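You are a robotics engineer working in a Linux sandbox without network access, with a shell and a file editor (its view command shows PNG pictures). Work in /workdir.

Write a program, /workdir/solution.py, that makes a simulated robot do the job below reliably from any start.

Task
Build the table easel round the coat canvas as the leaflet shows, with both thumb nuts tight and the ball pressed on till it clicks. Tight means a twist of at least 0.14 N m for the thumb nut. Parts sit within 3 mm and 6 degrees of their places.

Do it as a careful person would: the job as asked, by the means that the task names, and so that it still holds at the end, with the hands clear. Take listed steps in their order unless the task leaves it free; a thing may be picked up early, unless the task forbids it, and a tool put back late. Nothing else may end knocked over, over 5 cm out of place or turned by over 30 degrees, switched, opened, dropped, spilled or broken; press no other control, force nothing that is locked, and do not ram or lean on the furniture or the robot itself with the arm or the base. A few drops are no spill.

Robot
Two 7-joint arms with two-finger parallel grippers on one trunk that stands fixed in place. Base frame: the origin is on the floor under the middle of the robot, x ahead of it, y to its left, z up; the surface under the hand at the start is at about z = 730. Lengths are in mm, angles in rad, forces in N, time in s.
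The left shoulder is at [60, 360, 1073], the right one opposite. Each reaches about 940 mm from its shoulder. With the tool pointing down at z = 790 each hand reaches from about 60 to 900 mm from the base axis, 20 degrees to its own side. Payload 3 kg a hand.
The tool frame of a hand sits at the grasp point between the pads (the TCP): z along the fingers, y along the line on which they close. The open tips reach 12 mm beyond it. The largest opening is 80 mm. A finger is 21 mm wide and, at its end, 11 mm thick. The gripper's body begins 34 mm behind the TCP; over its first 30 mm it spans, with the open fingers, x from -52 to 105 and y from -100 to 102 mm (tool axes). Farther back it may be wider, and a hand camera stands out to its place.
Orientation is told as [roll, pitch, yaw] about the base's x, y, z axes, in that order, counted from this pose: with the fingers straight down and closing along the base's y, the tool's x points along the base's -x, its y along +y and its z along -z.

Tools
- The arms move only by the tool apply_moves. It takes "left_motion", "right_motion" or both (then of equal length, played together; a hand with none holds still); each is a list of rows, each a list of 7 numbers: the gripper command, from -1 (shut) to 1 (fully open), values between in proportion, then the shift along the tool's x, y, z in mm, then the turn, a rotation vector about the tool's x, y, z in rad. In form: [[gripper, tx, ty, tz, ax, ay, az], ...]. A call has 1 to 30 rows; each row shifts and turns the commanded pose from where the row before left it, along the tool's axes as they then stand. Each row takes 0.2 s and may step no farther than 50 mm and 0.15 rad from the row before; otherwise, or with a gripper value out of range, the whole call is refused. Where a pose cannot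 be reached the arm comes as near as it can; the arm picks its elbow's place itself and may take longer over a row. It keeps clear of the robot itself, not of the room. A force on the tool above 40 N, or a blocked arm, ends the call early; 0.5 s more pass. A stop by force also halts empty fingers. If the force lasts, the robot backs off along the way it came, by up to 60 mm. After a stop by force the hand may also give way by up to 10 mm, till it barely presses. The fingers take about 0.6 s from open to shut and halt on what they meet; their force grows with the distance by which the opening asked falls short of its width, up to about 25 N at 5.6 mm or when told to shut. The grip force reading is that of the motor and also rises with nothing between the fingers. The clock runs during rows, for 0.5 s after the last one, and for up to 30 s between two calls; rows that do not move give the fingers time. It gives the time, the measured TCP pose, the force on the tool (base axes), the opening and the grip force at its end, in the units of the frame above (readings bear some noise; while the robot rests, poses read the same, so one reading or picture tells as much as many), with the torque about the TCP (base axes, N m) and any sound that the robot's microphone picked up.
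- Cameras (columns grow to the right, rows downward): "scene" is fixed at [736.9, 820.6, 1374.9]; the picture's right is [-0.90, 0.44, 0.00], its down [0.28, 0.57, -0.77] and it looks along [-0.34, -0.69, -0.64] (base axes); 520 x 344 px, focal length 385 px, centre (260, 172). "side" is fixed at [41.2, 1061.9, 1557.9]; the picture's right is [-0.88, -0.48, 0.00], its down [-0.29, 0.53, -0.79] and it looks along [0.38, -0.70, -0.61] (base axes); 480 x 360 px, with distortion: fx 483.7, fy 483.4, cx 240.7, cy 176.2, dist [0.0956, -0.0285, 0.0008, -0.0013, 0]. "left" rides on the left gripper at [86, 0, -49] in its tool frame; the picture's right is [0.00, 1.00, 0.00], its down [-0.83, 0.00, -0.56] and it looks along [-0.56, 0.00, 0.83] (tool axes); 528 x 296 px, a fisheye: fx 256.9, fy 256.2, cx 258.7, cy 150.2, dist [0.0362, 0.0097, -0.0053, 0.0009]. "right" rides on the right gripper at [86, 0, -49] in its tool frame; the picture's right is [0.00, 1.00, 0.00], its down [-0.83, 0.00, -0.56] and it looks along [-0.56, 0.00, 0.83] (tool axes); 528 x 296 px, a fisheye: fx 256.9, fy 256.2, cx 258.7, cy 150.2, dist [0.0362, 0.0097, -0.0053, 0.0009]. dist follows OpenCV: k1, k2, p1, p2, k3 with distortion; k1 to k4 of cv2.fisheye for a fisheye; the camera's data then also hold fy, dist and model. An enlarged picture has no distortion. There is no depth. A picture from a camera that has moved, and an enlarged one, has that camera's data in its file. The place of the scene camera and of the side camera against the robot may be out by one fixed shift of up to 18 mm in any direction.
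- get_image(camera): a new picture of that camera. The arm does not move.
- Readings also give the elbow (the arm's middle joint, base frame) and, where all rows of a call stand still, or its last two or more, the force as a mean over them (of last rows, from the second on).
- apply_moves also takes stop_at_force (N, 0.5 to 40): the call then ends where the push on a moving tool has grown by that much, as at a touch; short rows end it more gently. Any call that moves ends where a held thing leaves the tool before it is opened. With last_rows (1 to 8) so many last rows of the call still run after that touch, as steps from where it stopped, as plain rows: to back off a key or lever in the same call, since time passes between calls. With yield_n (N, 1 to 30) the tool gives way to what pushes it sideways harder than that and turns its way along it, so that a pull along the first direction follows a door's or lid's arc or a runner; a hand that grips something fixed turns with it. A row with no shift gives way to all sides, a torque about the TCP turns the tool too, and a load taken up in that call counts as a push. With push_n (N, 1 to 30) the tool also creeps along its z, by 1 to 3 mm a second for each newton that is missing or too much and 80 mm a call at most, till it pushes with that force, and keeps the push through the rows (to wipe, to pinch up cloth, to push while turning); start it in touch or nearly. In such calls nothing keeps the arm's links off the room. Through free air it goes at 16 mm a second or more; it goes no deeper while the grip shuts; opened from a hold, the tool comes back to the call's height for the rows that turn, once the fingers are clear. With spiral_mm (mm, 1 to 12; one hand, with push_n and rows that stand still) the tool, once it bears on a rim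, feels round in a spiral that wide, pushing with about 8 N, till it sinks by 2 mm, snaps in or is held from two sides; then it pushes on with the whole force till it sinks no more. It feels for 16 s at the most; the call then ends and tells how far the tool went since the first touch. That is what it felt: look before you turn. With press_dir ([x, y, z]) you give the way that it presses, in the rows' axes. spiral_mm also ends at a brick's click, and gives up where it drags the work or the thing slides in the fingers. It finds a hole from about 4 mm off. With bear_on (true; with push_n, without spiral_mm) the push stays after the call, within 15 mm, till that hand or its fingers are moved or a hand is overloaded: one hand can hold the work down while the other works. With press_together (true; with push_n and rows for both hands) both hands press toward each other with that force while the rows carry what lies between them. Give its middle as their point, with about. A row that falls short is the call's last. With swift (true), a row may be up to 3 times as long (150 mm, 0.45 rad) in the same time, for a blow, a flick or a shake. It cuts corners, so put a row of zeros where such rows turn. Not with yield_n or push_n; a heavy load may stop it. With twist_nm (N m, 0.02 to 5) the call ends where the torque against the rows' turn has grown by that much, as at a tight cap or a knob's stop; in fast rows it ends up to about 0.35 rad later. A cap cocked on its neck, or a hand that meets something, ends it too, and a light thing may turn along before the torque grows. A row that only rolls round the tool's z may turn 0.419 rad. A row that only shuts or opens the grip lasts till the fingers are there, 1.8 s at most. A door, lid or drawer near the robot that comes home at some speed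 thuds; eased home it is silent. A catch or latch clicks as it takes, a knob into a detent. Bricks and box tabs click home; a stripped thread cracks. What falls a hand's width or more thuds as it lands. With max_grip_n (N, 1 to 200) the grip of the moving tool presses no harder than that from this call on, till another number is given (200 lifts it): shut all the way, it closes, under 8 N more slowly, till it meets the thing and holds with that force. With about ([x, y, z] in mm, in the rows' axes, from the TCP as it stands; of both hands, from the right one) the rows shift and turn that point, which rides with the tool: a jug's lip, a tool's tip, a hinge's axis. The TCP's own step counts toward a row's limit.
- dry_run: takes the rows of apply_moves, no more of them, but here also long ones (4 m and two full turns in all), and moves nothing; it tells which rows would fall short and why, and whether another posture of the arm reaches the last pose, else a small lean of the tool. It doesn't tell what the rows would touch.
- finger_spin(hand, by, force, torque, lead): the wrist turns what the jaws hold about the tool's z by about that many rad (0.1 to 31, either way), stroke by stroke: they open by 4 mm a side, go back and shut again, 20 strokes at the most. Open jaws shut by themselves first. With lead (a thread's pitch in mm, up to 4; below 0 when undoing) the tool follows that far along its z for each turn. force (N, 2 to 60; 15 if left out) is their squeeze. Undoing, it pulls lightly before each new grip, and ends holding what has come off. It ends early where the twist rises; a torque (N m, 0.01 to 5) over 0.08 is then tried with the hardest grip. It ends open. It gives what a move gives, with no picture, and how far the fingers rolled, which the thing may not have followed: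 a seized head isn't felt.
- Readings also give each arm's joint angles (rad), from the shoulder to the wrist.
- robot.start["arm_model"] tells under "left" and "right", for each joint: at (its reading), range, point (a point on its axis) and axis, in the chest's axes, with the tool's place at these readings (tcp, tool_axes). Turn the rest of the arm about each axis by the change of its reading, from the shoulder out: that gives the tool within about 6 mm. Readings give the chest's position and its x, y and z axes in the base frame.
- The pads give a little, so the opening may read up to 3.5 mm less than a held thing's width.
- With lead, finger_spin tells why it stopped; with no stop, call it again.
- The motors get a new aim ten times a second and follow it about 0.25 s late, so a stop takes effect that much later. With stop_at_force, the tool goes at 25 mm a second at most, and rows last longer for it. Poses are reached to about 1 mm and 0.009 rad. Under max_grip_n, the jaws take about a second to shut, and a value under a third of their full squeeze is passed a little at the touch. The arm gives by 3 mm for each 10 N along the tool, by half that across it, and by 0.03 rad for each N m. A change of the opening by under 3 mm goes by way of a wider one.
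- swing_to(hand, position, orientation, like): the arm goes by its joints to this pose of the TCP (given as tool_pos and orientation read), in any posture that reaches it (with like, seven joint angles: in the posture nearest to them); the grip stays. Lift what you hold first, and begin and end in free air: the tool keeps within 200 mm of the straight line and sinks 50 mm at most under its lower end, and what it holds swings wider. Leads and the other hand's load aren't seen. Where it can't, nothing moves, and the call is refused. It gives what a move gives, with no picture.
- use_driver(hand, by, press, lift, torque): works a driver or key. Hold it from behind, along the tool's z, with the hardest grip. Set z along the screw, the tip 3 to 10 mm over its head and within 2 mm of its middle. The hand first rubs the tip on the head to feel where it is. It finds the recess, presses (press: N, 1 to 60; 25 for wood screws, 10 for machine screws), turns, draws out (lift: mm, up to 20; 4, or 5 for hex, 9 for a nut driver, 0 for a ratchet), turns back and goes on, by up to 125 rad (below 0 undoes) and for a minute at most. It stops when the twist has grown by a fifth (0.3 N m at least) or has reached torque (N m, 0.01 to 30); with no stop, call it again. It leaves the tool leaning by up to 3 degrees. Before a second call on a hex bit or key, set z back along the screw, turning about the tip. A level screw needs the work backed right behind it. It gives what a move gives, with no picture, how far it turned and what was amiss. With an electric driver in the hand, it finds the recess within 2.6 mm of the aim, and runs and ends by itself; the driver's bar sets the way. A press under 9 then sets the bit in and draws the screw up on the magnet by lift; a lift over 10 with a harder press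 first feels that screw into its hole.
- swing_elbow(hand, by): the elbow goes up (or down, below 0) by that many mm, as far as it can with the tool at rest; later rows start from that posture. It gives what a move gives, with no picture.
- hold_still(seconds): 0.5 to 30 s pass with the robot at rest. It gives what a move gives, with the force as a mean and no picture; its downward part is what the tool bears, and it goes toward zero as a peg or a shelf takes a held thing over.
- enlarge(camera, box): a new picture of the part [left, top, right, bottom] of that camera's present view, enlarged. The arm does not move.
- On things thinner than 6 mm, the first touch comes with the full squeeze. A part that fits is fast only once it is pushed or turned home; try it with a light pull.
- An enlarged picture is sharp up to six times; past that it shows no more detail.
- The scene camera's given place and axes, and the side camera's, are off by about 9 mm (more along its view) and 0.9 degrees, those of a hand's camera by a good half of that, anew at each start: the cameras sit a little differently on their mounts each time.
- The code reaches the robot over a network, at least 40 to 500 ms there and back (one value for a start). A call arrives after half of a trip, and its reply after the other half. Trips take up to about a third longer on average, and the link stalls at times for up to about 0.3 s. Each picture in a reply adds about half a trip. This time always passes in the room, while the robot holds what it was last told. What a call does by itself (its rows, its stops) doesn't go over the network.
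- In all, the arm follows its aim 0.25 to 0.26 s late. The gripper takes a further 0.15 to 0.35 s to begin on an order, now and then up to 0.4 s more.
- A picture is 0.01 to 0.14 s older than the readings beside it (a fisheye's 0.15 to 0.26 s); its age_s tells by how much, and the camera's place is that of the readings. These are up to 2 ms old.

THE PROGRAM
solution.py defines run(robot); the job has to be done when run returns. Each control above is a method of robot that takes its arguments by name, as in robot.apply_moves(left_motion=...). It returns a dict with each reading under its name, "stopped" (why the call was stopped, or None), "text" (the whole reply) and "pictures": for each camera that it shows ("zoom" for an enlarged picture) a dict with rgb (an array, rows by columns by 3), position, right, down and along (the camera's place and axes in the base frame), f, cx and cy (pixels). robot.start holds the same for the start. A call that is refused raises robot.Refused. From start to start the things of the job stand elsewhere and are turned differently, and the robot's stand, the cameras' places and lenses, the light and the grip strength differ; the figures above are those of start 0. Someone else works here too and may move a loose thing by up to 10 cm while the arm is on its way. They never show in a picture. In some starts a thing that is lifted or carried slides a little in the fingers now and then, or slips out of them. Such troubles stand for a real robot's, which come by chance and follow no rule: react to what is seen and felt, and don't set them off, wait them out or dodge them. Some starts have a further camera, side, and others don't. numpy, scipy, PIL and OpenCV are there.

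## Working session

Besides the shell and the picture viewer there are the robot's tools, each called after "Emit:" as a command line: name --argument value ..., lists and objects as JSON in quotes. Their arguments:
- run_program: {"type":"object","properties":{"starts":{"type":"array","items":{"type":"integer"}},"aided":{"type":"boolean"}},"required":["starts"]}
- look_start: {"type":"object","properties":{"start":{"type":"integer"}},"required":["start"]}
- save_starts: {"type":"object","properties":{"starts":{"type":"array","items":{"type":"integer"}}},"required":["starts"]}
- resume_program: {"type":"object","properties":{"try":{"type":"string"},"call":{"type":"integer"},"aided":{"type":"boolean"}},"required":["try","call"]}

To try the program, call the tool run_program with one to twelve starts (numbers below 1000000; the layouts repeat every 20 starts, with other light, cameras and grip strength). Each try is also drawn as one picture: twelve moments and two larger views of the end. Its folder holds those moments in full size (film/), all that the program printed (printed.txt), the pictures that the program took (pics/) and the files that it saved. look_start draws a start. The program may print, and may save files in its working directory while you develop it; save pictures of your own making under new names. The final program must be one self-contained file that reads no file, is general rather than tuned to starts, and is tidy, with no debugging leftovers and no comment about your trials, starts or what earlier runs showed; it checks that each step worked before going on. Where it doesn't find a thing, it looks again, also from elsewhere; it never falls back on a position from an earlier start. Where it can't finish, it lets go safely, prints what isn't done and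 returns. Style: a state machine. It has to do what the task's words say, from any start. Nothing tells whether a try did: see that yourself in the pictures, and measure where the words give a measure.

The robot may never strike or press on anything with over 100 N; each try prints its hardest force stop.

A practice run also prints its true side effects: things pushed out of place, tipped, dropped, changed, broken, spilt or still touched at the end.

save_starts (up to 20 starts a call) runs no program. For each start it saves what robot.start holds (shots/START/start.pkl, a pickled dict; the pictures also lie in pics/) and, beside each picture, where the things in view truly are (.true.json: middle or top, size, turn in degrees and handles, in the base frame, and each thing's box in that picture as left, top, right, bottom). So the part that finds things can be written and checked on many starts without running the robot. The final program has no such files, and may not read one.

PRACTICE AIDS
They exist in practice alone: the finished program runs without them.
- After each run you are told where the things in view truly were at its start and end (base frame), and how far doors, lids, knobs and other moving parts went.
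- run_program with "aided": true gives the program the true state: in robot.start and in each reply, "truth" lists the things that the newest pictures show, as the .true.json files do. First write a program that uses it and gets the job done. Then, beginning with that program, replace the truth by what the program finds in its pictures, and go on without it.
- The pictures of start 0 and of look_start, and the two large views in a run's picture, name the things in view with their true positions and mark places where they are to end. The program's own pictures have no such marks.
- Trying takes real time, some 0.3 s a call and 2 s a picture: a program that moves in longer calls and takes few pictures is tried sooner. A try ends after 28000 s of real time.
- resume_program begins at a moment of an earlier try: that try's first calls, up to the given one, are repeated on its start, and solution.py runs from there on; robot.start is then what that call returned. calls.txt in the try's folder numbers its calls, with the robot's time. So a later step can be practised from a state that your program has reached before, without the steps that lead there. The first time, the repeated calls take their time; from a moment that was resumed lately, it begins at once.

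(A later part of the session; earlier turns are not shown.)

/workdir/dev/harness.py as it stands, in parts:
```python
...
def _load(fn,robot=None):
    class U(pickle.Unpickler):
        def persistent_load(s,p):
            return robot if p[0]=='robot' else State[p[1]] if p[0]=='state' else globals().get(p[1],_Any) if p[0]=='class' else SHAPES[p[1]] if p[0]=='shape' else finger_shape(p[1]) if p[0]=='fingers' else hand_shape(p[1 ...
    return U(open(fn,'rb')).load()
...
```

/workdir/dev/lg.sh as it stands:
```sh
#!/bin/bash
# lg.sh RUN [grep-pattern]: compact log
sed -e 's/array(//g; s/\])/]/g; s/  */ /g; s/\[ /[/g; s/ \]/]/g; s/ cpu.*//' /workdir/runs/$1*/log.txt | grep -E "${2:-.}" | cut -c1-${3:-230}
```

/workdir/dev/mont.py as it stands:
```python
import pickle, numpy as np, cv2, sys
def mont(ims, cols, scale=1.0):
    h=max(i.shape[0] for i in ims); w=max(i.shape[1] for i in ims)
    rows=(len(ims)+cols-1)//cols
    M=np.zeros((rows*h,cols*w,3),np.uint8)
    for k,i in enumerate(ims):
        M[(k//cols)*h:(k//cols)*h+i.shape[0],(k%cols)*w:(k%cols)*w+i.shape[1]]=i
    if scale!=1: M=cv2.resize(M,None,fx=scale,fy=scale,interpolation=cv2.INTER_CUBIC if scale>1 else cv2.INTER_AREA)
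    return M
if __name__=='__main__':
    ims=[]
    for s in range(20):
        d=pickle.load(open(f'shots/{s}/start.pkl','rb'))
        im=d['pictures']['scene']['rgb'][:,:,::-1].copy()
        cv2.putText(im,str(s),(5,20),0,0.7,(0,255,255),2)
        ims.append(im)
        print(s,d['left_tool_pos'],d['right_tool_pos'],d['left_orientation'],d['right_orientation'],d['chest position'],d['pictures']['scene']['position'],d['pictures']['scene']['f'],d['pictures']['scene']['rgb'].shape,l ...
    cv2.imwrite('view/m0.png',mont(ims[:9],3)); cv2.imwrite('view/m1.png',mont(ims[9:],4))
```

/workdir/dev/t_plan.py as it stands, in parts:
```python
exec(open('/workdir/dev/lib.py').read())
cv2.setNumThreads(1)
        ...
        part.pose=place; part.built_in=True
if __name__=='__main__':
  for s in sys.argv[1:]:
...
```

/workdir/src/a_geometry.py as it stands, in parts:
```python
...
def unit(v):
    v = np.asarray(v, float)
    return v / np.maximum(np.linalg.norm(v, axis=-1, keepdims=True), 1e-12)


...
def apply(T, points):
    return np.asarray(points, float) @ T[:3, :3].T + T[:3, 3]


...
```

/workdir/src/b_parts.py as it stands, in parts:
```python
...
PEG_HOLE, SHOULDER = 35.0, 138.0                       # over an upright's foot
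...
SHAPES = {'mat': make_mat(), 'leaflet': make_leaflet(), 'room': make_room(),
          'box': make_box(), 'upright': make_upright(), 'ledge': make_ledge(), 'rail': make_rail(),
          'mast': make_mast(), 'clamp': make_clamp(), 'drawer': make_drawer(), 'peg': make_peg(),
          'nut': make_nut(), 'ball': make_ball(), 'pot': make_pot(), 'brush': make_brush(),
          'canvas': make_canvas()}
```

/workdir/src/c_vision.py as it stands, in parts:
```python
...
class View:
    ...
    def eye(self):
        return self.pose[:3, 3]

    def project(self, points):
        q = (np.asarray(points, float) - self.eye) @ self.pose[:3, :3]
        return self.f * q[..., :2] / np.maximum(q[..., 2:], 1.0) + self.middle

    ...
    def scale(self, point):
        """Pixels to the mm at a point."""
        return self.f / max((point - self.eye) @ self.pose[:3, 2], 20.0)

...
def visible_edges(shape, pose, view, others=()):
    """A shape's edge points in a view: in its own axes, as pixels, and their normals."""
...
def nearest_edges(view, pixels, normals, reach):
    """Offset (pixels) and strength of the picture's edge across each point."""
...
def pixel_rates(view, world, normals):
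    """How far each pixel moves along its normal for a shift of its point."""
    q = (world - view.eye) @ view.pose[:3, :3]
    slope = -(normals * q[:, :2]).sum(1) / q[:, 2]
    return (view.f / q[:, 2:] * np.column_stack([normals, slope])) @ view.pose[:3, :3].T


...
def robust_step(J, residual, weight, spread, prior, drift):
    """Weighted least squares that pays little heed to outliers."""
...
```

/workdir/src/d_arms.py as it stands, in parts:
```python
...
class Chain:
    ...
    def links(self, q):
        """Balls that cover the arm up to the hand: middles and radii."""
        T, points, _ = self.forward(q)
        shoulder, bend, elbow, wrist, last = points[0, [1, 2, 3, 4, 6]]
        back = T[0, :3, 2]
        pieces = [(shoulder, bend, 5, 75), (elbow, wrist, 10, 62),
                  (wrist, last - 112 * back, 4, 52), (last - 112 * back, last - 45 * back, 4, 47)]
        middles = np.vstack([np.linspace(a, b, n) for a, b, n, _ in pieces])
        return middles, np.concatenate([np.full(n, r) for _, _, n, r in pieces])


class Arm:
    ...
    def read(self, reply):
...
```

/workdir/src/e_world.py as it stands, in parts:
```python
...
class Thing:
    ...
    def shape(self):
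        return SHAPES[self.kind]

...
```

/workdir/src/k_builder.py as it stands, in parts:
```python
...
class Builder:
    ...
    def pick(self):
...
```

View /workdir/view/leaf.png

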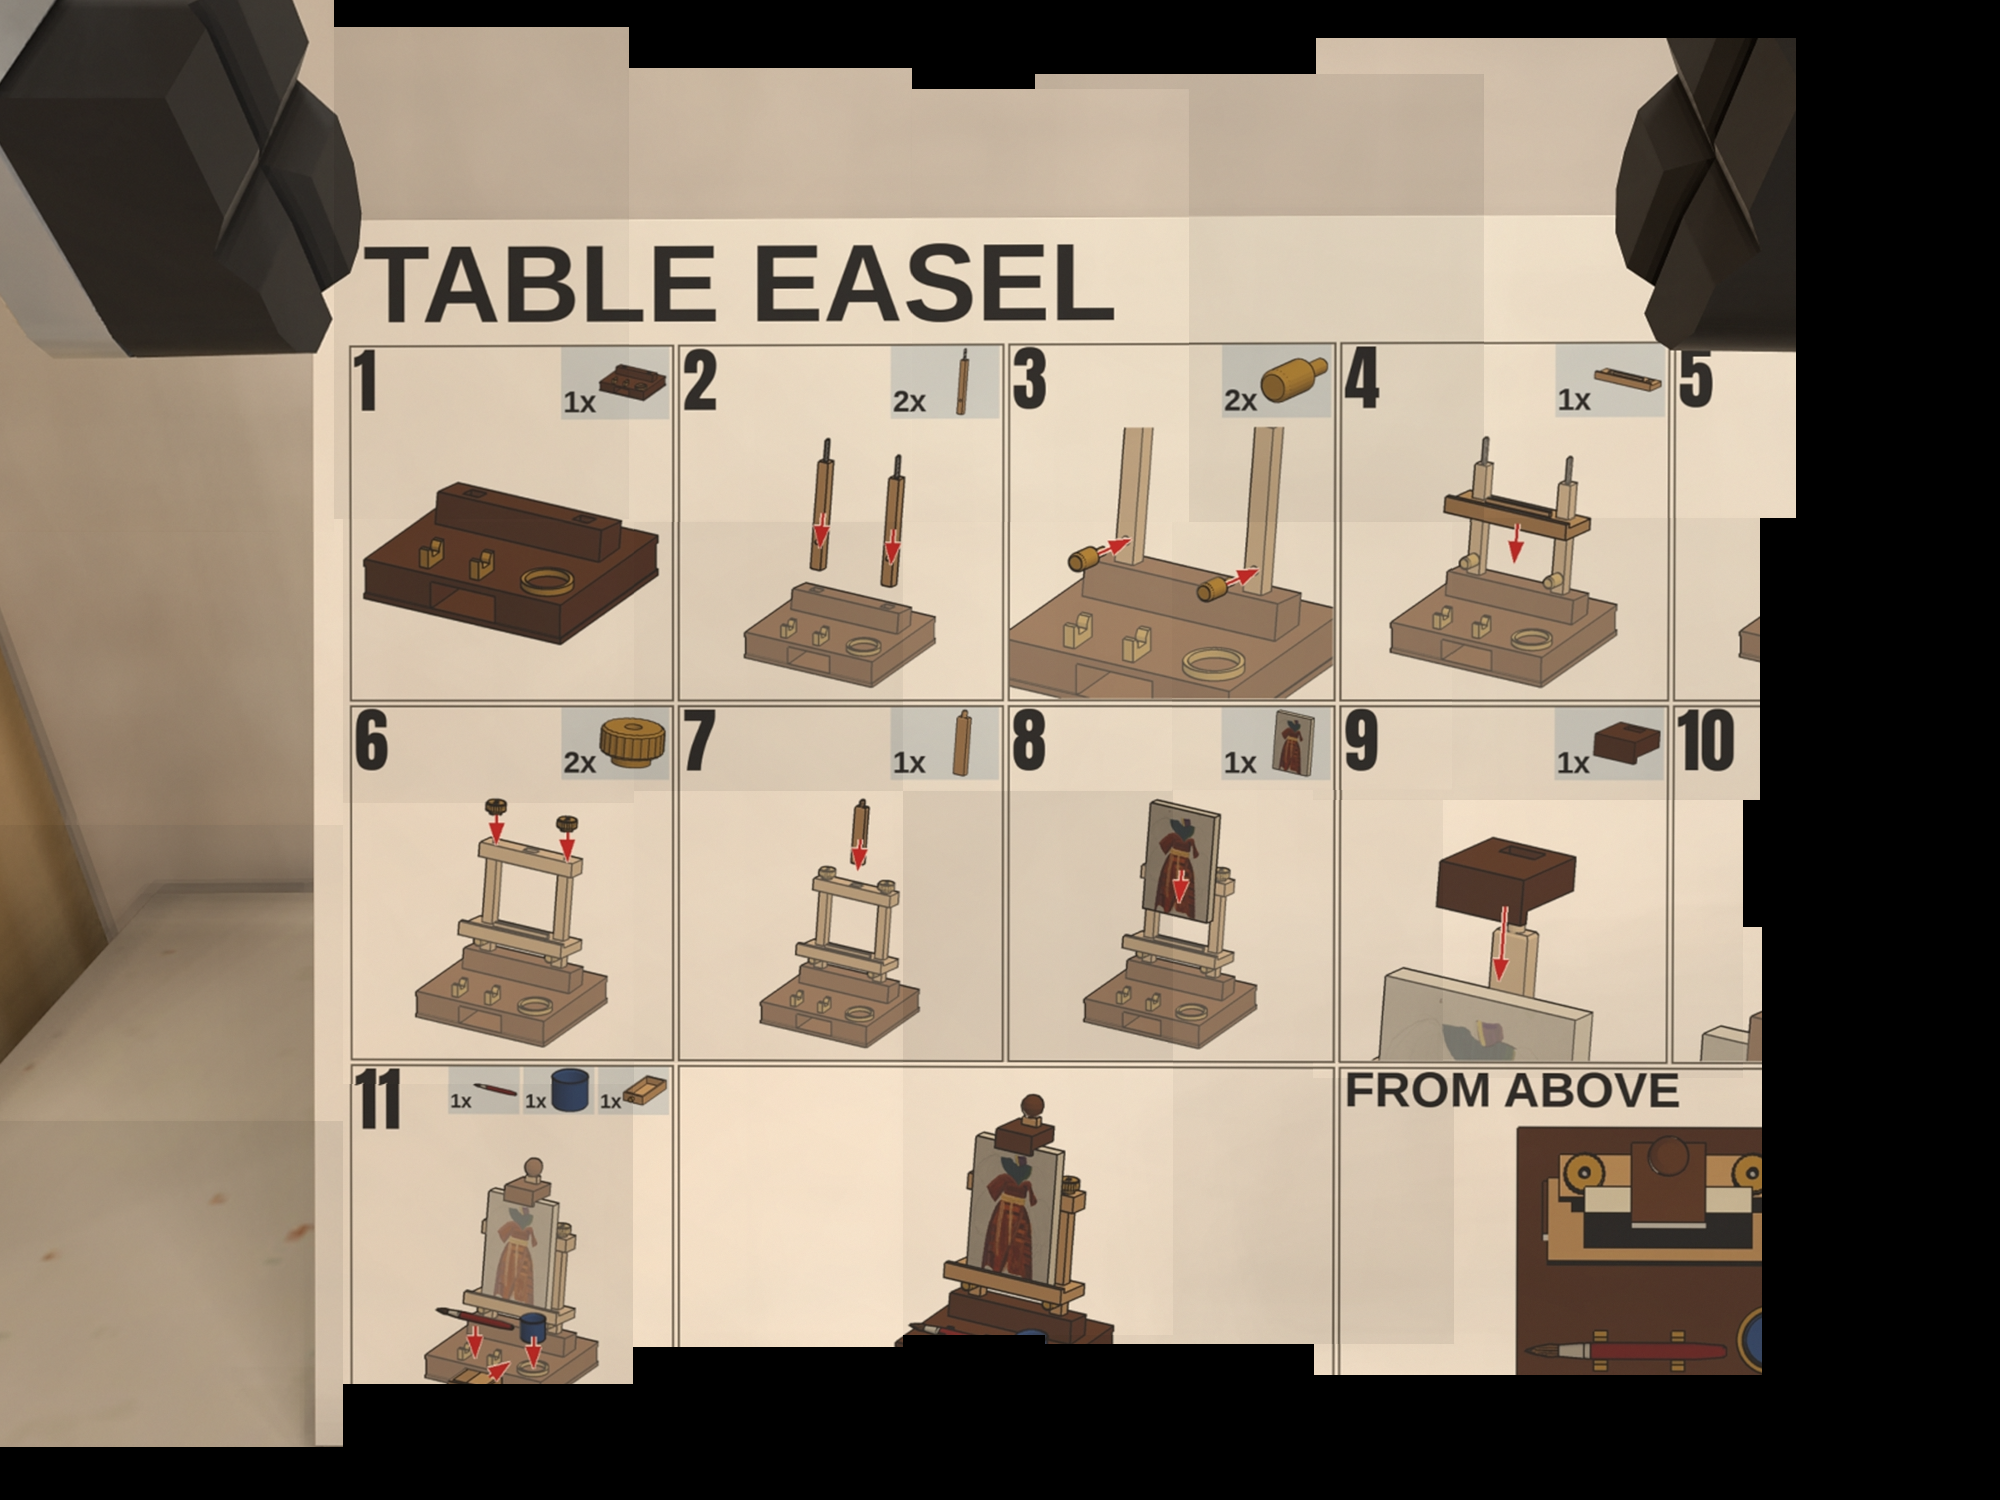

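```bash
cd /workdir && grep '==' runs/026_start0/log.txt | head -90 | cut -c1-110; grep '==' runs/026_start4/log.txt | head -60 | cut -c1-110
```

```text
[0 0s] == - SURVEY cpu 1 real 0 mem 119
[88 107s] == - RECOVER cpu 24 real 156 mem 357
[88 107s] == - SURVEY cpu 24 real 156 mem 357
[181 273s] == - NEXT_STEP cpu 54 real 354 mem 357
[181 273s] == right_upright FIND cpu 54 real 354 mem 357
[189 285s] == right_upright PICK cpu 58 real 371 mem 357
[200 310s] == right_upright CARRY cpu 59 real 394 mem 357
[204 319s] == right_upright ALIGN cpu 59 real 409 mem 357
[218 344s] == right_upright INSERT cpu 62 real 450 mem 357
[223 358s] == right_upright CONFIRM cpu 62 real 475 mem 357
[229 366s] == right_upright VERIFY cpu 63 real 493 mem 357
[233 367s] == right_upright NEXT_STEP cpu 64 real 500 mem 357
[233 367s] == left_upright FIND cpu 64 real 500 mem 357
[242 384s] == left_upright PICK cpu 67 real 518 mem 357
[250 400s] == left_upright CARRY cpu 67 real 536 mem 357
[253 407s] == left_upright ALIGN cpu 67 real 544 mem 357
[262 420s] == left_upright INSERT cpu 69 real 569 mem 357
[267 434s] == left_upright CONFIRM cpu 69 real 592 mem 357
[273 440s] == left_upright VERIFY cpu 71 real 610 mem 357
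[277 442s] == left_upright NEXT_STEP cpu 71 real 616 mem 357
[277 442s] == head_rail FIND cpu 71 real 616 mem 357
[287 461s] == head_rail PICK cpu 75 real 637 mem 357
[295 478s] == head_rail CARRY cpu 75 real 657 mem 357
[298 485s] == head_rail ALIGN cpu 76 real 668 mem 357
[309 502s] == head_rail INSERT cpu 80 real 703 mem 357
[314 516s] == head_rail CONFIRM cpu 80 real 727 mem 357
[320 523s] == head_rail VERIFY cpu 81 real 744 mem 357
[324 525s] == head_rail NEXT_STEP cpu 82 real 751 mem 357
[324 525s] == right_thumb_nut FIND cpu 82 real 751 mem 357
[332 540s] == right_thumb_nut PICK cpu 87 real 770 mem 357
[342 565s] == right_thumb_nut CARRY cpu 87 real 794 mem 357
[345 570s] == right_thumb_nut ALIGN cpu 87 real 804 mem 357
[354 587s] == right_thumb_nut INSERT cpu 94 real 842 mem 357
[355 590s] == right_thumb_nut SCREW cpu 94 real 845 mem 357
[387 947s] == right_thumb_nut VERIFY cpu 97 real 1528 mem 357
[391 948s] == right_thumb_nut NEXT_STEP cpu 98 real 1535 mem 357
[391 948s] == left_thumb_nut FIND cpu 98 real 1535 mem 357
[400 965s] == left_thumb_nut PICK cpu 102 real 1555 mem 357
[410 989s] == left_thumb_nut CARRY cpu 102 real 1577 mem 357
[413 996s] == left_thumb_nut ALIGN cpu 103 real 1589 mem 357
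[422 1013s] == left_thumb_nut INSERT cpu 108 real 1623 mem 357
[423 1017s] == left_thumb_nut SCREW cpu 108 real 1627 mem 357
[445 1192s] == left_thumb_nut VERIFY cpu 109 real 1973 mem 357
[449 1194s] == left_thumb_nut NEXT_STEP cpu 110 real 1979 mem 357
[449 1194s] == mast FIND cpu 110 real 1979 mem 357
[459 1210s] == mast PICK cpu 113 real 1998 mem 357
[467 1227s] == mast CARRY cpu 114 real 2015 mem 357
[471 1235s] == mast ALIGN cpu 114 real 2028 mem 357
[480 1246s] == mast INSERT cpu 115 real 2051 mem 357
[485 1260s] == mast CONFIRM cpu 115 real 2074 mem 357
[491 1266s] == mast VERIFY cpu 116 real 2093 mem 357
[495 1267s] == mast NEXT_STEP cpu 117 real 2099 mem 357
[495 1267s] == ball FIND cpu 117 real 2099 mem 357
[505 1284s] == ball PICK cpu 119 real 2119 mem 357
[513 1302s] == ball CARRY cpu 120 real 2137 mem 357
[516 1308s] == ball ALIGN cpu 120 real 2145 mem 357
[524 1320s] == ball INSERT cpu 123 real 2170 mem 357
[546 1365s] == ball CONFIRM cpu 124 real 2266 mem 357
[550 1366s] == ball INSERT cpu 124 real 2276 mem 357
[572 1409s] == ball CONFIRM cpu 125 real 2375 mem 357
[576 1410s] == ball INSERT cpu 125 real 2384 mem 357
[580 1422s] == ball CONFIRM cpu 125 real 2411 mem 357
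[586 1429s] == ball VERIFY cpu 126 real 2431 mem 357
[590 1430s] == ball RECOVER cpu 127 real 2437 mem 357
[600 1450s] == ball FIND cpu 130 real 2459 mem 357
[951 1979s] == ball RECOVER cpu 163 real 3064 mem 357
[951 1979s] == ball FIND cpu 163 real 3064 mem 357
[1296 2493s] == ball RECOVER cpu 190 real 3646 mem 357
[1296 2493s] == ball FIND cpu 190 real 3646 mem 357
[1634 3007s] == ball RECOVER cpu 220 real 4234 mem 357
[1634 3007s] == ball FIND cpu 220 real 4234 mem 357
[1982 3525s] == ball RECOVER cpu 248 real 4847 mem 357
[1982 3525s] == ball FIND cpu 248 real 4847 mem 357
[2331 4058s] == ball RECOVER cpu 278 real 5450 mem 357
[2331 4058s] == ball FIND cpu 278 real 5450 mem 357
[2669 4545s] == ball RECOVER cpu 305 real 5994 mem 357
[2669 4545s] == ball FIND cpu 305 real 5994 mem 357
[3016 5071s] == ball RECOVER cpu 333 real 6585 mem 357
[3016 5071s] == ball FIND cpu 333 real 6585 mem 357
[3371 5608s] == ball RECOVER cpu 364 real 7203 mem 357
[3371 5608s] == ball GIVE_UP cpu 364 real 7204 mem 357
[0 0s] == - SURVEY cpu 1 real 0 mem 119
[62 78s] == - NEXT_STEP cpu 31 real 122 mem 279
[62 78s] == right_upright FIND cpu 31 real 122 mem 279
[68 108s] == right_upright PICK cpu 34 real 147 mem 279
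[76 125s] == right_upright CARRY cpu 34 real 163 mem 279
[80 132s] == right_upright ALIGN cpu 34 real 172 mem 279
[88 142s] == right_upright INSERT cpu 36 real 193 mem 279
[93 156s] == right_upright CONFIRM cpu 36 real 215 mem 279
[99 164s] == right_upright VERIFY cpu 37 real 232 mem 279
[103 165s] == right_upright NEXT_STEP cpu 38 real 238 mem 279
[103 165s] == left_upright FIND cpu 38 real 238 mem 279
[114 182s] == left_upright PICK cpu 40 real 256 mem 279
[122 197s] == left_upright CARRY cpu 40 real 272 mem 279
[126 204s] == left_upright ALIGN cpu 40 real 282 mem 279
[135 214s] == left_upright INSERT cpu 42 real 303 mem 279
[140 228s] == left_upright CONFIRM cpu 42 real 324 mem 279
[146 234s] == left_upright VERIFY cpu 43 real 339 mem 279
[150 236s] == left_upright PUSH cpu 44 real 346 mem 279
[162 267s] == left_upright VERIFY cpu 45 real 377 mem 279
[166 268s] == left_upright PUSH cpu 46 real 383 mem 279
[173 284s] == left_upright VERIFY cpu 47 real 401 mem 279
[177 286s] == left_upright NEXT_STEP cpu 48 real 407 mem 279
[177 286s] == right_peg FIND cpu 48 real 407 mem 279
[185 300s] == right_peg PICK cpu 52 real 425 mem 279
[196 323s] == right_peg CARRY cpu 52 real 448 mem 279
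[198 326s] == right_peg ALIGN cpu 52 real 452 mem 279
[207 340s] == right_peg INSERT cpu 57 real 479 mem 279
[227 378s] == right_peg CONFIRM cpu 57 real 549 mem 279
[231 380s] == right_peg INSERT cpu 59 real 558 mem 279
[253 422s] == right_peg CONFIRM cpu 59 real 641 mem 279
[257 423s] == right_peg INSERT cpu 61 real 651 mem 279
[279 466s] == right_peg CONFIRM cpu 61 real 733 mem 279
[283 467s] == right_peg RECOVER cpu 62 real 743 mem 279
[284 471s] == right_peg CARRY cpu 62 real 750 mem 279
[285 472s] == right_peg ALIGN cpu 63 real 751 mem 279
[291 477s] == right_peg INSERT cpu 68 real 770 mem 279
[295 490s] == right_peg CONFIRM cpu 68 real 786 mem 279
[301 496s] == right_peg VERIFY cpu 69 real 801 mem 279
[305 498s] == right_peg PUSH cpu 71 real 808 mem 279
[315 528s] == right_peg VERIFY cpu 72 real 835 mem 279
[319 529s] == right_peg NEXT_STEP cpu 73 real 841 mem 279
[319 529s] == left_peg FIND cpu 73 real 841 mem 279
[325 538s] == left_peg PICK cpu 81 real 858 mem 279
[333 562s] == left_peg CARRY cpu 81 real 880 mem 279
[336 569s] == left_peg ALIGN cpu 81 real 889 mem 279
[345 582s] == left_peg INSERT cpu 85 real 916 mem 279
[350 596s] == left_peg CONFIRM cpu 85 real 940 mem 279
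[356 602s] == left_peg VERIFY cpu 86 real 957 mem 279
[360 604s] == left_peg NEXT_STEP cpu 87 real 963 mem 279
[360 604s] == ledge FIND cpu 87 real 963 mem 279
[372 622s] == ledge PICK cpu 92 real 988 mem 279
[378 637s] == ledge RECOVER cpu 92 real 1002 mem 279
[379 639s] == ledge FIND cpu 92 real 1006 mem 279
[391 654s] == ledge PICK cpu 97 real 1028 mem 279
[399 670s] == ledge CARRY cpu 97 real 1047 mem 279
[402 676s] == ledge ALIGN cpu 97 real 1056 mem 279
[412 687s] == ledge INSERT cpu 101 real 1081 mem 279
[443 746s] == ledge CONFIRM cpu 101 real 1222 mem 279
[447 747s] == ledge INSERT cpu 103 real 1234 mem 279
[469 796s] == ledge CONFIRM cpu 103 real 1332 mem 279
```

```bash
cd /workdir && for d in runs/018_start*; do echo $d $(grep '==' $d/log.txt | tail -1); done; dev/lg.sh 026_start4 '' 200 | sed -n 1,150p
```

```text
runs/018_start1 [0 0s] == - SURVEY cpu 2 real 0
runs/018_start10 [68 97s] == right_upright FIND cpu 114 real 915
runs/018_start2 [0 0s] == - SURVEY cpu 2 real 0
runs/018_start3 [68 100s] == right_upright FIND cpu 118 real 949
runs/018_start4 [69 91s] == right_upright FIND cpu 123 real 957
runs/018_start5 [0 0s] == - SURVEY cpu 2 real 0
runs/018_start6 [68 85s] == right_upright FIND cpu 114 real 943
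runs/018_start7 [69 85s] == right_upright FIND cpu 113 real 930
runs/018_start8 [69 97s] == right_upright FIND cpu 114 real 945
runs/018_start9 [68 85s] == right_upright FIND cpu 120 real 916
[0 0s] == - SURVEY
[62 78s] == - NEXT_STEP
[62 78s] == right_upright FIND
[68 108s] lay flat upright 0.08 7.46 (0.9, 0.9)
[68 108s] part [566.98 400.05 752.31 -0.22 127.18 -127.18] plan direct left 0.13 0.34 grip [0. -1. 85. -69.28 -69.28 -69.28] z [-0. 0. -1.] 30
[68 108s] == right_upright PICK
[72 117s] last look [-0.05 -0.02 -0.52 0.01 0.06 0.01] 0.92 156
[75 123s] closed 12.9 [-1.43 0.13 -0.26 -0.01 0.11 -0.16] [0. -0.4 -0.5]
[76 125s] == right_upright CARRY
[76 125s] route direct 0.21 z [0. -1. 0.] x [0.14 0. 0.99] 24 0
[80 132s] == right_upright ALIGN
[87 142s] in hand [0.51 -0.61 -0.2 0.1 0.45 -0.23] 0.79
[88 142s] box [687.31 79.78 738.61 0.03 0.06 0.03] 0.81 1401
[88 142s] supports [[0., 0., 0., 0., 0., 0.]]
[88 142s] joint [-0.71 0.57 0.36 -0.13 -0.14 0.19]
[88 142s] == right_upright INSERT
[90 149s] fed [0.53 -0.17 16.84 -0.22 0.14 0.1] [-0.65 0.8 -0.4]
[92 153s] fed [0.53 -0.37 4.39 -0.22 0.03 -0.02] [1.29 -0. -0.52]
[93 156s] caught 0.6 0 [0.7 -0.25 0. -0.2 0.14 -0.02] [0.19 0.5 1.54]
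[93 156s] fed [0.7 -0.25 0.6 -0.2 0.14 -0.02] [0.19 0.5 1.54]
[93 156s] heard []
[93 156s] == right_upright CONFIRM
[97 157s] box [687.88 80.1 737.64 0.03 0.03 -0.01] 0.74 783
[97 157s] in hand [-0.76 -0.05 0.34 0.04 0.06 -0.01] 0.8
[97 157s] supports [[0., 0., 0., 0., 0., 0.]]
[97 157s] confirm [-0.34 0.13 0.54 -0.19 -0. 0.03]
[98 160s] released [0. 0.5 -0.8] 23.9
[99 164s] == right_upright VERIFY
[103 165s] box [687.72 80.08 738.03 0.07 -0.03 -0.07] 0.76 1368
[103 165s] supports [[0., 0., 0., 0., 0., 0.]]
[103 165s] verify [-0.27 -0.08 0.53 -0.1 1.68 -0.64] 0.89
[103 165s] == right_upright NEXT_STEP
[103 165s] == left_upright FIND
[114 182s] lay flat upright 0.08 7.83 (0.91, 0.91)
[114 182s] part [515.1 400.51 752.68 -0.09 127.24 -127.24] plan direct left 0.12 0.31 grip [0. -1. 85. -69.28 -69.28 -69.28] z [-0. -0. -1.] 30
[114 182s] == left_upright PICK
[118 189s] last look [-0.04 -0.03 -0.02 -0.03 0.05 -0.01] 0.92 156
[121 195s] closed 13.0 [0.23 -0.33 -0.13 0.01 0.02 -0.16] [-1.1 0.2 0.5]
[122 197s] == left_upright CARRY
[122 197s] route direct 0.19 z [0. -1. -0.] x [0.14 -0. 0.99] 24 0
[126 204s] == left_upright ALIGN
[134 214s] in hand [1.4 -0.41 0.7 0.03 0.02 -0.23] 0.76
[135 214s] box [687.28 79.73 737.72 0.19 -0.06 -0.16] 0.77 1285
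[135 214s] supports [[0., 0., 0., 0., 0., 0.]]
[135 214s] joint [-0.86 0.42 0.36 -0.06 -0.11 0.19]
[135 214s] == left_upright INSERT
[137 222s] fed [0.39 -0.39 15.6 -0.33 0.03 0.15] [0.51 -0.2 -0.03]
[139 225s] fed [0.03 -0.14 3.85 -0.41 0.08 0.2] [0.72 -0.4 -0.81]
[140 228s] caught 1.27 0 [0.47 -0.33 0. -0.33 0.03 0.15] [0.06 0.4 0.31]
[140 228s] fed [0.47 -0.33 1.27 -0.33 0.03 0.15] [0.06 0.4 0.31]
[140 228s] heard []
[140 228s] == left_upright CONFIRM
[144 229s] box [686.85 79.89 737.05 0.24 -0.04 -0.14] 0.78 1022
[144 229s] in hand [0.12 0.12 0.55 -0.06 -0.52 -0.13] 0.79
[144 229s] supports [[0., 0., 0., 0., 0., 0.]]
[144 229s] confirm [-0.61 1.73 -0.04 0.01 0.11 0.17]
[145 232s] released [-0.5 0.5 -0.6] 24.0
[146 234s] == left_upright VERIFY
[150 236s] box [687.14 79.77 737.5 0.26 -0.05 -0.12] 0.73 1227
[150 236s] supports [[0., 0., 0., 0., 0., 0.]]
[150 236s] verify [1.6 -2.56 4.98 -3.86 -0.46 -0.1] 0.63
[150 236s] == left_upright PUSH
[150 236s] push left 0.0 [0. 0. 178. -180. -0. -0.] [-0.14 0. -0.99]
[159 262s] pushed False [1.55 0.68 0.64 0.04 -0.28 -0.02]
[162 267s] == left_upright VERIFY
[166 268s] box [688.04 81.08 738.64 0.17 0.01 0.32] 0.7 1648
[166 268s] supports [[0., 0., 0., 0., 0., 0.]]
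[166 268s] verify [0.24 0.02 2.3 0.18 1.59 3.34] 0.84
[166 268s] == left_upright PUSH
[166 268s] push left 0.0 [0. 0. 178. 180. 0. 0.] [-0.14 0. -0.99]
[170 279s] pushed False [1.78 0.84 0.2 0.19 -0.24 -0.27]
[173 284s] == left_upright VERIFY
[177 286s] box [687.87 80.66 738.71 0.06 0.08 0.17] 0.72 1666
[177 286s] supports [[0., 0., 0., 0., 0., -0.]]
[177 286s] verify [0.13 -0.19 2.47 0.07 1.63 2.81] 0.82
[177 286s] == left_upright NEXT_STEP
[177 286s] == right_peg FIND
[185 300s] lay flat peg 0.11 0.63 (0.94, 0.94)
[185 300s] part [550.89 -56.17 744.71 -14.7 -89.56 -22.29] plan direct left 2.92 3.56 grip [-11.87 0. 31. 0. 110. 0.] z [0.35 -0.06 -0.94] 28.7
[185 300s] == right_peg PICK
[192 315s] last look [0.14 -0.1 0.01 -0.08 -0.01 -0.] 0.63 82
[195 321s] closed 11.2 [0.05 0.25 -0.48 0.06 0.3 -0.01] [0.5 -0.1 -0.8]
[196 323s] == right_peg CARRY
[196 323s] route direct 0.63 z [0.2 0.47 -0.86] x [0.97 -0.18 0.13] 22.7 2
[198 326s] == right_peg ALIGN
[206 340s] in hand [-0.95 -0.12 1.53 2.59 -2.12 2.54] 0.83
[207 340s] box [687.22 79.57 738.67 0.01 0.23 0.1] 0.71 1308
[207 340s] support right upright [0.61 1.85 0.75 0.17 -0.17 0.85] 0.9
[207 340s] supports [[-0.34, -0.22, 1.63, 0.24, 1.5 , 0.11]]
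[207 340s] joint [0.35 0.04 -1.37 -2.73 2.44 -1.98]
[207 340s] == right_peg INSERT
[209 347s] caught 18.53 0 [-0.39 0.04 0. -0.27 -0.04 -0.17] [-0.53 0.7 0.72]
[211 350s] caught 18.68 0 [-0.11 -0.33 0. -0.21 -0.04 -0.16] [-1.1 -0.4 -0.09]
[213 353s] caught 18.38 1 [-0.67 0.67 0. -0.21 -0.04 -0.16] [-0.55 0.5 0.82]
[215 357s] caught 18.42 2 [0.14 0.17 0. -0.21 -0.04 -0.16] [-0.52 -0.2 1.84]
[217 360s] caught 18.31 3 [0.06 -0.13 0. -0.21 -0.04 -0.16] [-1.13 0.7 1.23]
[219 364s] caught 18.4 4 [-1.18 -0.03 0. -0.21 -0.04 -0.16] [-0.68 -0.3 1.]
[221 368s] caught 18.35 5 [0.35 -0.55 0. -0.27 -0.04 -0.17] [-0.35 -0.29 2.07]
[223 371s] caught 17.8 6 [-0.47 1.37 0. -0.21 -0.04 -0.16] [-0.45 0.1 0.23]
[225 376s] fed [-1.75 0.87 15.01 -0.2 -0.17 -0.2] [-0.74 -0.7 0.18]
[227 378s] fed [-1.13 1.03 8.93 -0.22 -0.16 -0.14] [0.08 1. 0.11]
[227 378s] heard []
[227 378s] == right_peg CONFIRM
[231 380s] box [686.95 80.43 738.74 -0.03 0.34 0.02] 0.64 637
[231 380s] in hand [-1.76 0. 1.05 -0.75 -2.66 1.94] 0.8
[231 380s] support right upright [2.13 -2.13 4.18 0.55 -0.68 0.03] 0.83
[231 380s] supports [[0.6 , -1.55, 4.69, 1.23, 1.95, 0.02]]
[231 380s] confirm [-11.14 3.86 13.07 0.24 5.36 1.3]
[231 380s] == right_peg INSERT
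[233 385s] caught 21.49 0 [-1.25 0.79 0. 0.01 -0.15 -0.04] [-0.33 0.69 1.16]
[235 389s] caught 21.29 0 [-0.73 1.7 0. 0.01 -0.15 -0.04] [-0.3 0.19 1.06]
[237 392s] caught 21.59 1 [-1.3 1.89 0. 0.01 -0.15 -0.04] [-1.22 -0.02 1.71]
[239 396s] caught 21.4 2 [-0.63 1.1 0. 0.01 -0.15 -0.04] [-0.3 -0.1 1.67]
[241 400s] caught 21.38 3 [-0.25 2.21 0. 0.01 -0.15 -0.04] [-1.58 0.07 0.83]
[243 403s] caught 21.38 4 [-1.36 2.09 0. 0.01 -0.15 -0.04] [-1.05 -0.72 1.94]
[245 407s] caught 21.28 5 [0.14 1.43 0. 0.01 -0.04 -0.06] [-0.6 0.29 1.01]
[247 410s] caught 21.36 6 [-0.36 3.11 0. 0.01 -0.15 -0.04] [-1.56 0.37 1.24]
[249 415s] caught 21.23 7 [-0.51 1.61 0. 0.01 -0.15 -0.04] [-0.92 1.08 1.56]
[251 418s] caught 21.2 8 [1. 2.64 0. 0.01 -0.15 -0.04] [-1.32 -0.83 1.18]
[253 422s] caught 21.36 9 [-0.36 2.71 0. 0.01 -0.15 -0.04] [0.46 0.41 0.8]
[253 422s] heard []
[253 422s] == right_peg CONFIRM
[257 423s] box [686.69 79.88 737.06 0.02 0.3 0.03] 0.66 800
[257 423s] in hand [5.73 0.14 -5.99 1.41 10.18 -2.77] 0.86
[257 423s] support right upright [-0.52 0.68 -2.49 -1.05 -0.26 0.24] 0.87
[257 423s] supports [[-0.39, 0.26, 2.73, 0.31, 1.8 , 0.11]]
[257 423s] confirm [11.79 -1.71 17.56 -0.53 -6.97 -0.31]
[257 423s] == right_peg INSERT
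[259 430s] caught 16.64 0 [0.23 2.62 0. 0.25 0.03 -0.09] [-0.2 -0.5 2.3]
[261 433s] caught 16.34 0 [-0.31 2.74 0. 0.26 0.02 -0.15] [-0.66 0.1 1.41]
[263 437s] caught 16.45 1 [-0.72 2.51 0. 0.24 -0.03 -0.08] [-0.29 -0.4 -0.05]
[265 441s] caught 16.5 2 [0.09 1.92 0. 0.24 -0.03 -0.08] [-1.92 0.3 2.81]
[267 444s] caught 16.65 3 [-0.15 3.32 0. 0.24 -0.03 -0.08] [0.45 -0.79 1.5]
[269 448s] caught 16.5 4 [-2.15 2.7 0. 0.24 -0.03 -0.08] [-0.31 -0.2 1.16]
[271 451s] caught 16.44 5 [-0.84 3.13 0. 0.26 0.02 -0.15] [-1.28 -0.2 1.5]
[273 455s] caught 16.53 6 [-1.49 4.51 0. 0.25 0.03 -0.09] [-1.6 0.19 0.43]
[275 458s] caught 16.51 7 [-1.55 2.61 0. 0.24 -0.03 -0.08] [-0.42 -0.4 0.64]
[277 462s] caught 16.33 8 [-0.33 4.12 0. 0.25 0.03 -0.09] [-1.68 0.29 1.43]
[279 466s] caught 16.36 9 [-2.47 3.9 0. 0.25 0.03 -0.09] [-0.31 0.2 1.16]
[279 466s] heard []
[279 466s] == right_peg CONFIRM
[283 467s] box [686.75 79.15 737.3 0.06 0.29 0.01] 0.7 728
[283 467s] in hand [-3.31 -0.01 2.52 0.49 -5.4 1.01] 0.87
[283 467s] support right upright [0.91 -0.64 1.68 -0.04 0.17 0.05] 0.89
[283 467s] supports [[0.3 , 0.13, 4.53, 0.34, 1.95, 0.17]]
[283 467s] confirm [-13.02 8.65 22.41 2.23 6.74 -0.48]
[283 467s] TROUBLE the right peg did not go in
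[283 467s] == right_peg RECOVER
[284 471s] == right_peg CARRY
[284 471s] route direct 0.76 z [0.34 0.42 -0.84] x [0.94 -0.2 0.28] 22.7 2
```

```bash
cd /workdir && ls runs/026_start4/snap/*.jpg | xargs -n1 basename | tr '\n' ' '; python3 -c "
import cv2,numpy as np
a=[cv2.imread('runs/026_start4/snap/'+f) for f in ('0166_VERIFY.jpg','0207_ALIGN.jpg')]
w=max(x.shape[1] for x in a)
cv2.imwrite('view/t.png',np.vstack([np.pad(x,((0,0),(0,w-x.shape[1]),(0,0))) for x in a]))"
```

```text
0072_pick.jpg 0087_held.jpg 0088_ALIGN.jpg 0097_CONFIRM.jpg 0097_held.jpg 0103_VERIFY.jpg 0118_pick.jpg 0134_held.jpg 0135_ALIGN.jpg 0144_CONFIRM.jpg 0144_held.jpg 0150_VERIFY.jpg 0166_VERIFY.jpg 0177_VERIFY.jpg 0192_pick.jpg 0206_held.jpg 0207_ALIGN.jpg 0231_CONFIRM.jpg 0231_held.jpg 0257_CONFIRM.jpg 0257_held.jpg 0283_CONFIRM.jpg 0283_held.jpg 0290_held.jpg 0291_ALIGN.jpg 0299_CONFIRM.jpg 0299_held.jpg 0305_VERIFY.jpg 0319_VERIFY.jpg 0329_pick.jpg 0344_held.jpg 0345_ALIGN.jpg 0354_CONFIRM.jpg 0354_held.jpg 0360_VERIFY.jpg 0376_pick.jpg 0395_pick.jpg 0411_held.jpg 0412_ALIGN.jpg 0447_CONFIRM.jpg 0447_held.jpg 0473_CONFIRM.jpg 0473_held.jpg 0499_CONFIRM.jpg 0499_held.jpg 
```

View /workdir/view/t.png

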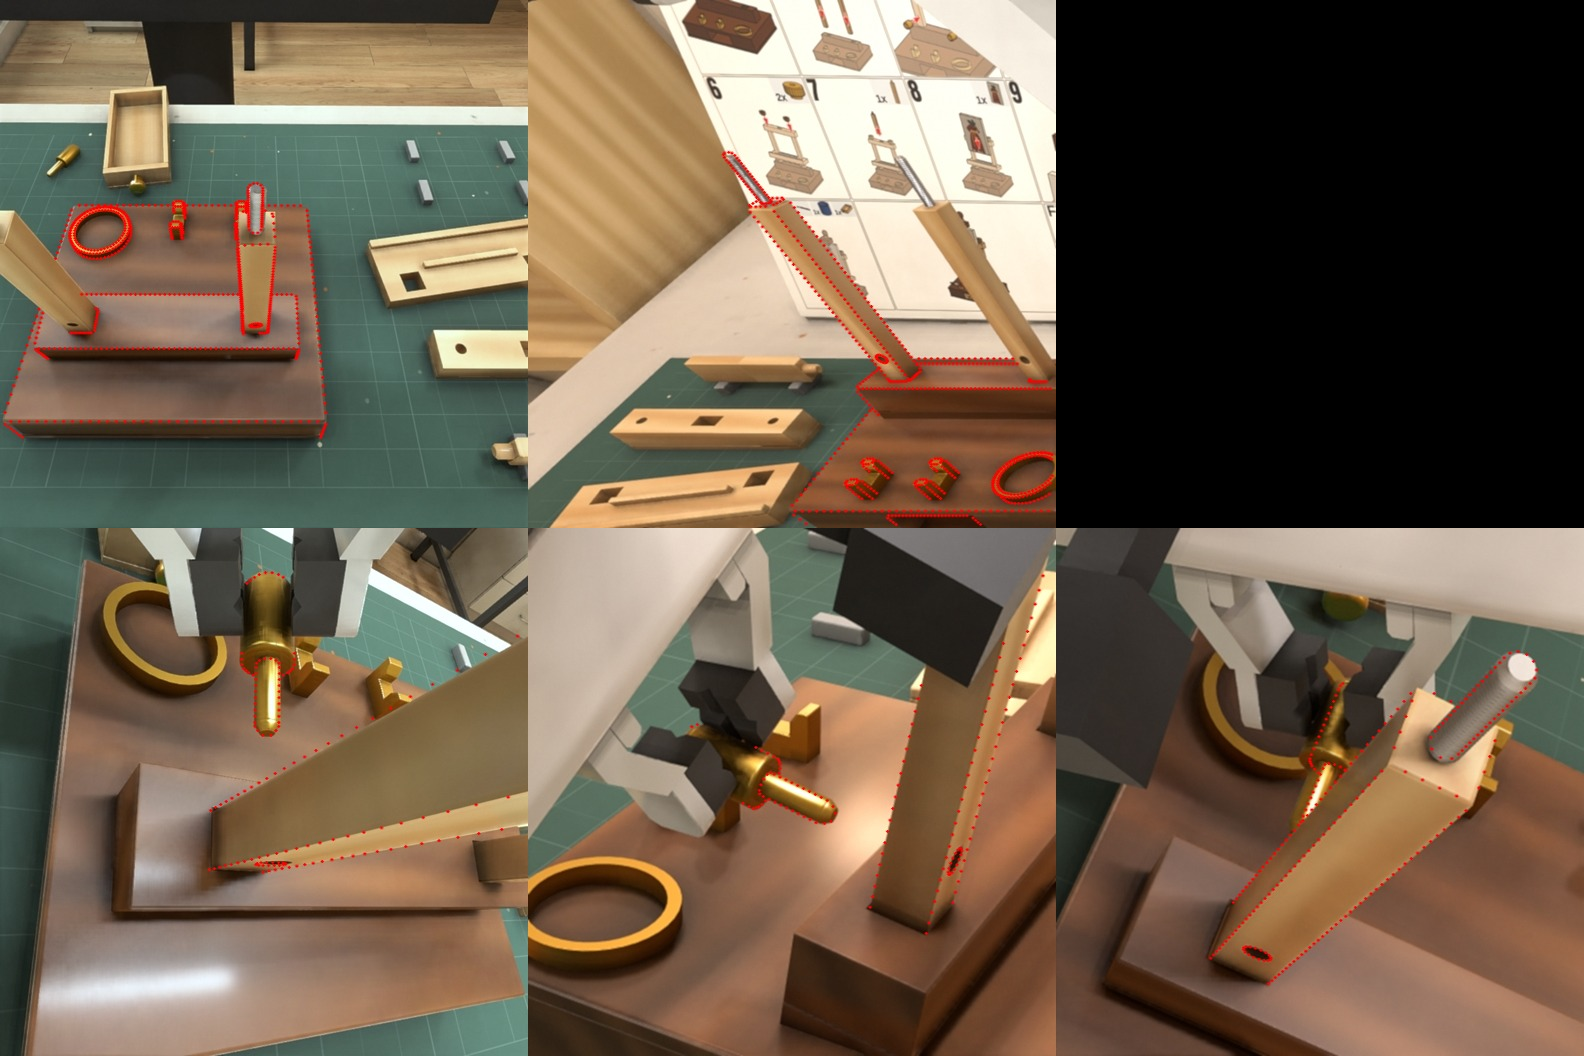

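```bash
cd /workdir && cat > dev/t_hole.py <<'E'
exec(open('/workdir/dev/lib.py').read())
def sub_fit(sh,T,views,sel,reach=1.5,radial=None,others=()):
    """3D shift (+ radius change) of the selected edge points"""
    d=np.zeros(4)
    for reach in (2.0,1.2,0.8,0.6):
        J=[];r=[];w=[]
        for v in views:
            p,px,n=visible_edges(sh,T,v,others)
            k=sel(p)
            if k.sum()<3: continue
            p=p[k]; n=n[k]; rad=radial(p) if radial else 0*p
            W=apply(T,p+d[:3]+d[3]*rad); px=v.project(W); sc=v.scale(W.mean(0))
            off,st=nearest_edges(v,px,n,max(reach*sc,1.5)); ra=pixel_rates(v,W,n)@T[:3,:3]/sc
            J.append(np.c_[ra,(ra*rad).sum(1)]); r.append(off/sc); w.append(st)
        if not J: return None
        d=d+robust_step(np.vstack(J),np.concatenate(r),np.concatenate(w),0.4*reach,np.eye(4)*0.15,d)
    return d.round(2),sum(len(x) for x in r)
if __name__=='__main__':
  for f in sorted(glob.glob('/workdir/runs/02[2-6]*/snap/*pick.pkl')):
    views,th=_load(f)
    if th[0][0]!='upright': continue
    sh,T=SHAPES['upright'],th[0][1]
    print(f[14:], [round(v.scale(T[:3,3]),1) for v in views])
    for s in (-7,7):
        print('  hole',s,sub_fit(sh,T,views,lambda p:(np.abs(p[:,0]-s)<.01)&(np.abs(np.hypot(p[:,1],p[:,2]-PEG_HOLE)-3.1)<.01),radial=lambda p:unit(p*(0,1,1)-(0,0,PEG_HOLE))))
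    print('  shoulder',sub_fit(sh,T,views,lambda p:(np.abs(p[:,2]-138)<.01)),' foot',sub_fit(sh,T,views,lambda p:p[:,2]<.01),' tip',sub_fit(sh,T,views,lambda p:p[:,2]>164.9))
E
python3 dev/t_hole.py
```

```text
026_start0/snap/0196_pick.pkl [np.float64(2.8), np.float64(2.5), np.float64(1.7)]
  hole -7 (array([-0.05,  0.48,  0.91, -0.28]), 16)
  hole 7 (array([-0.42,  0.14, -0.16,  0.99]), 16)
  shoulder (array([-0.1 ,  0.2 ,  0.16,  0.  ]), 34)  foot (array([ 0.35, -0.13, -0.02,  0.  ]), 18)  tip (array([-0.05, -0.05, -0.17,  0.  ]), 16)
026_start0/snap/0246_pick.pkl [np.float64(2.8), np.float64(2.7), np.float64(2.7)]
  hole -7 (array([-0.44,  0.99, -0.01, -0.32]), 22)
  hole 7 (array([ 0.2 ,  0.31,  0.35, -0.51]), 22)
  shoulder (array([-0.17, -0.14,  0.05,  0.  ]), 24)  foot (array([ 0.25, -0.55, -0.47,  0.  ]), 27)  tip (array([-0.09, -0.3 ,  0.27,  0.  ]), 14)
026_start4/snap/0072_pick.pkl [np.float64(1.8), np.float64(2.2), np.float64(2.0)]
  hole -7 (array([-0.14, -0.29, -0.03, -0.09]), 16)
  hole 7 (array([0.52, 0.56, 0.41, 1.79]), 19)
  shoulder (array([ 0.18, -0.86,  0.95,  0.  ]), 45)  foot (array([0.11, 0.08, 0.1 , 0.  ]), 6)  tip (array([ 0.02, -1.26, -0.02,  0.  ]), 18)
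026_start4/snap/0118_pick.pkl [np.float64(1.8), np.float64(2.1), np.float64(2.0)]
  hole -7 (array([-0.31, -0.34,  0.62, -0.24]), 19)
  hole 7 (array([ 0.07, -0.29,  1.61, -0.17]), 19)
  shoulder (array([ 0.05, -0.66,  0.33,  0.  ]), 45)  foot (array([0.  , 0.  , 0.01, 0.  ]), 3)  tip (array([-0.34, -0.88, -0.03,  0.  ]), 14)
```

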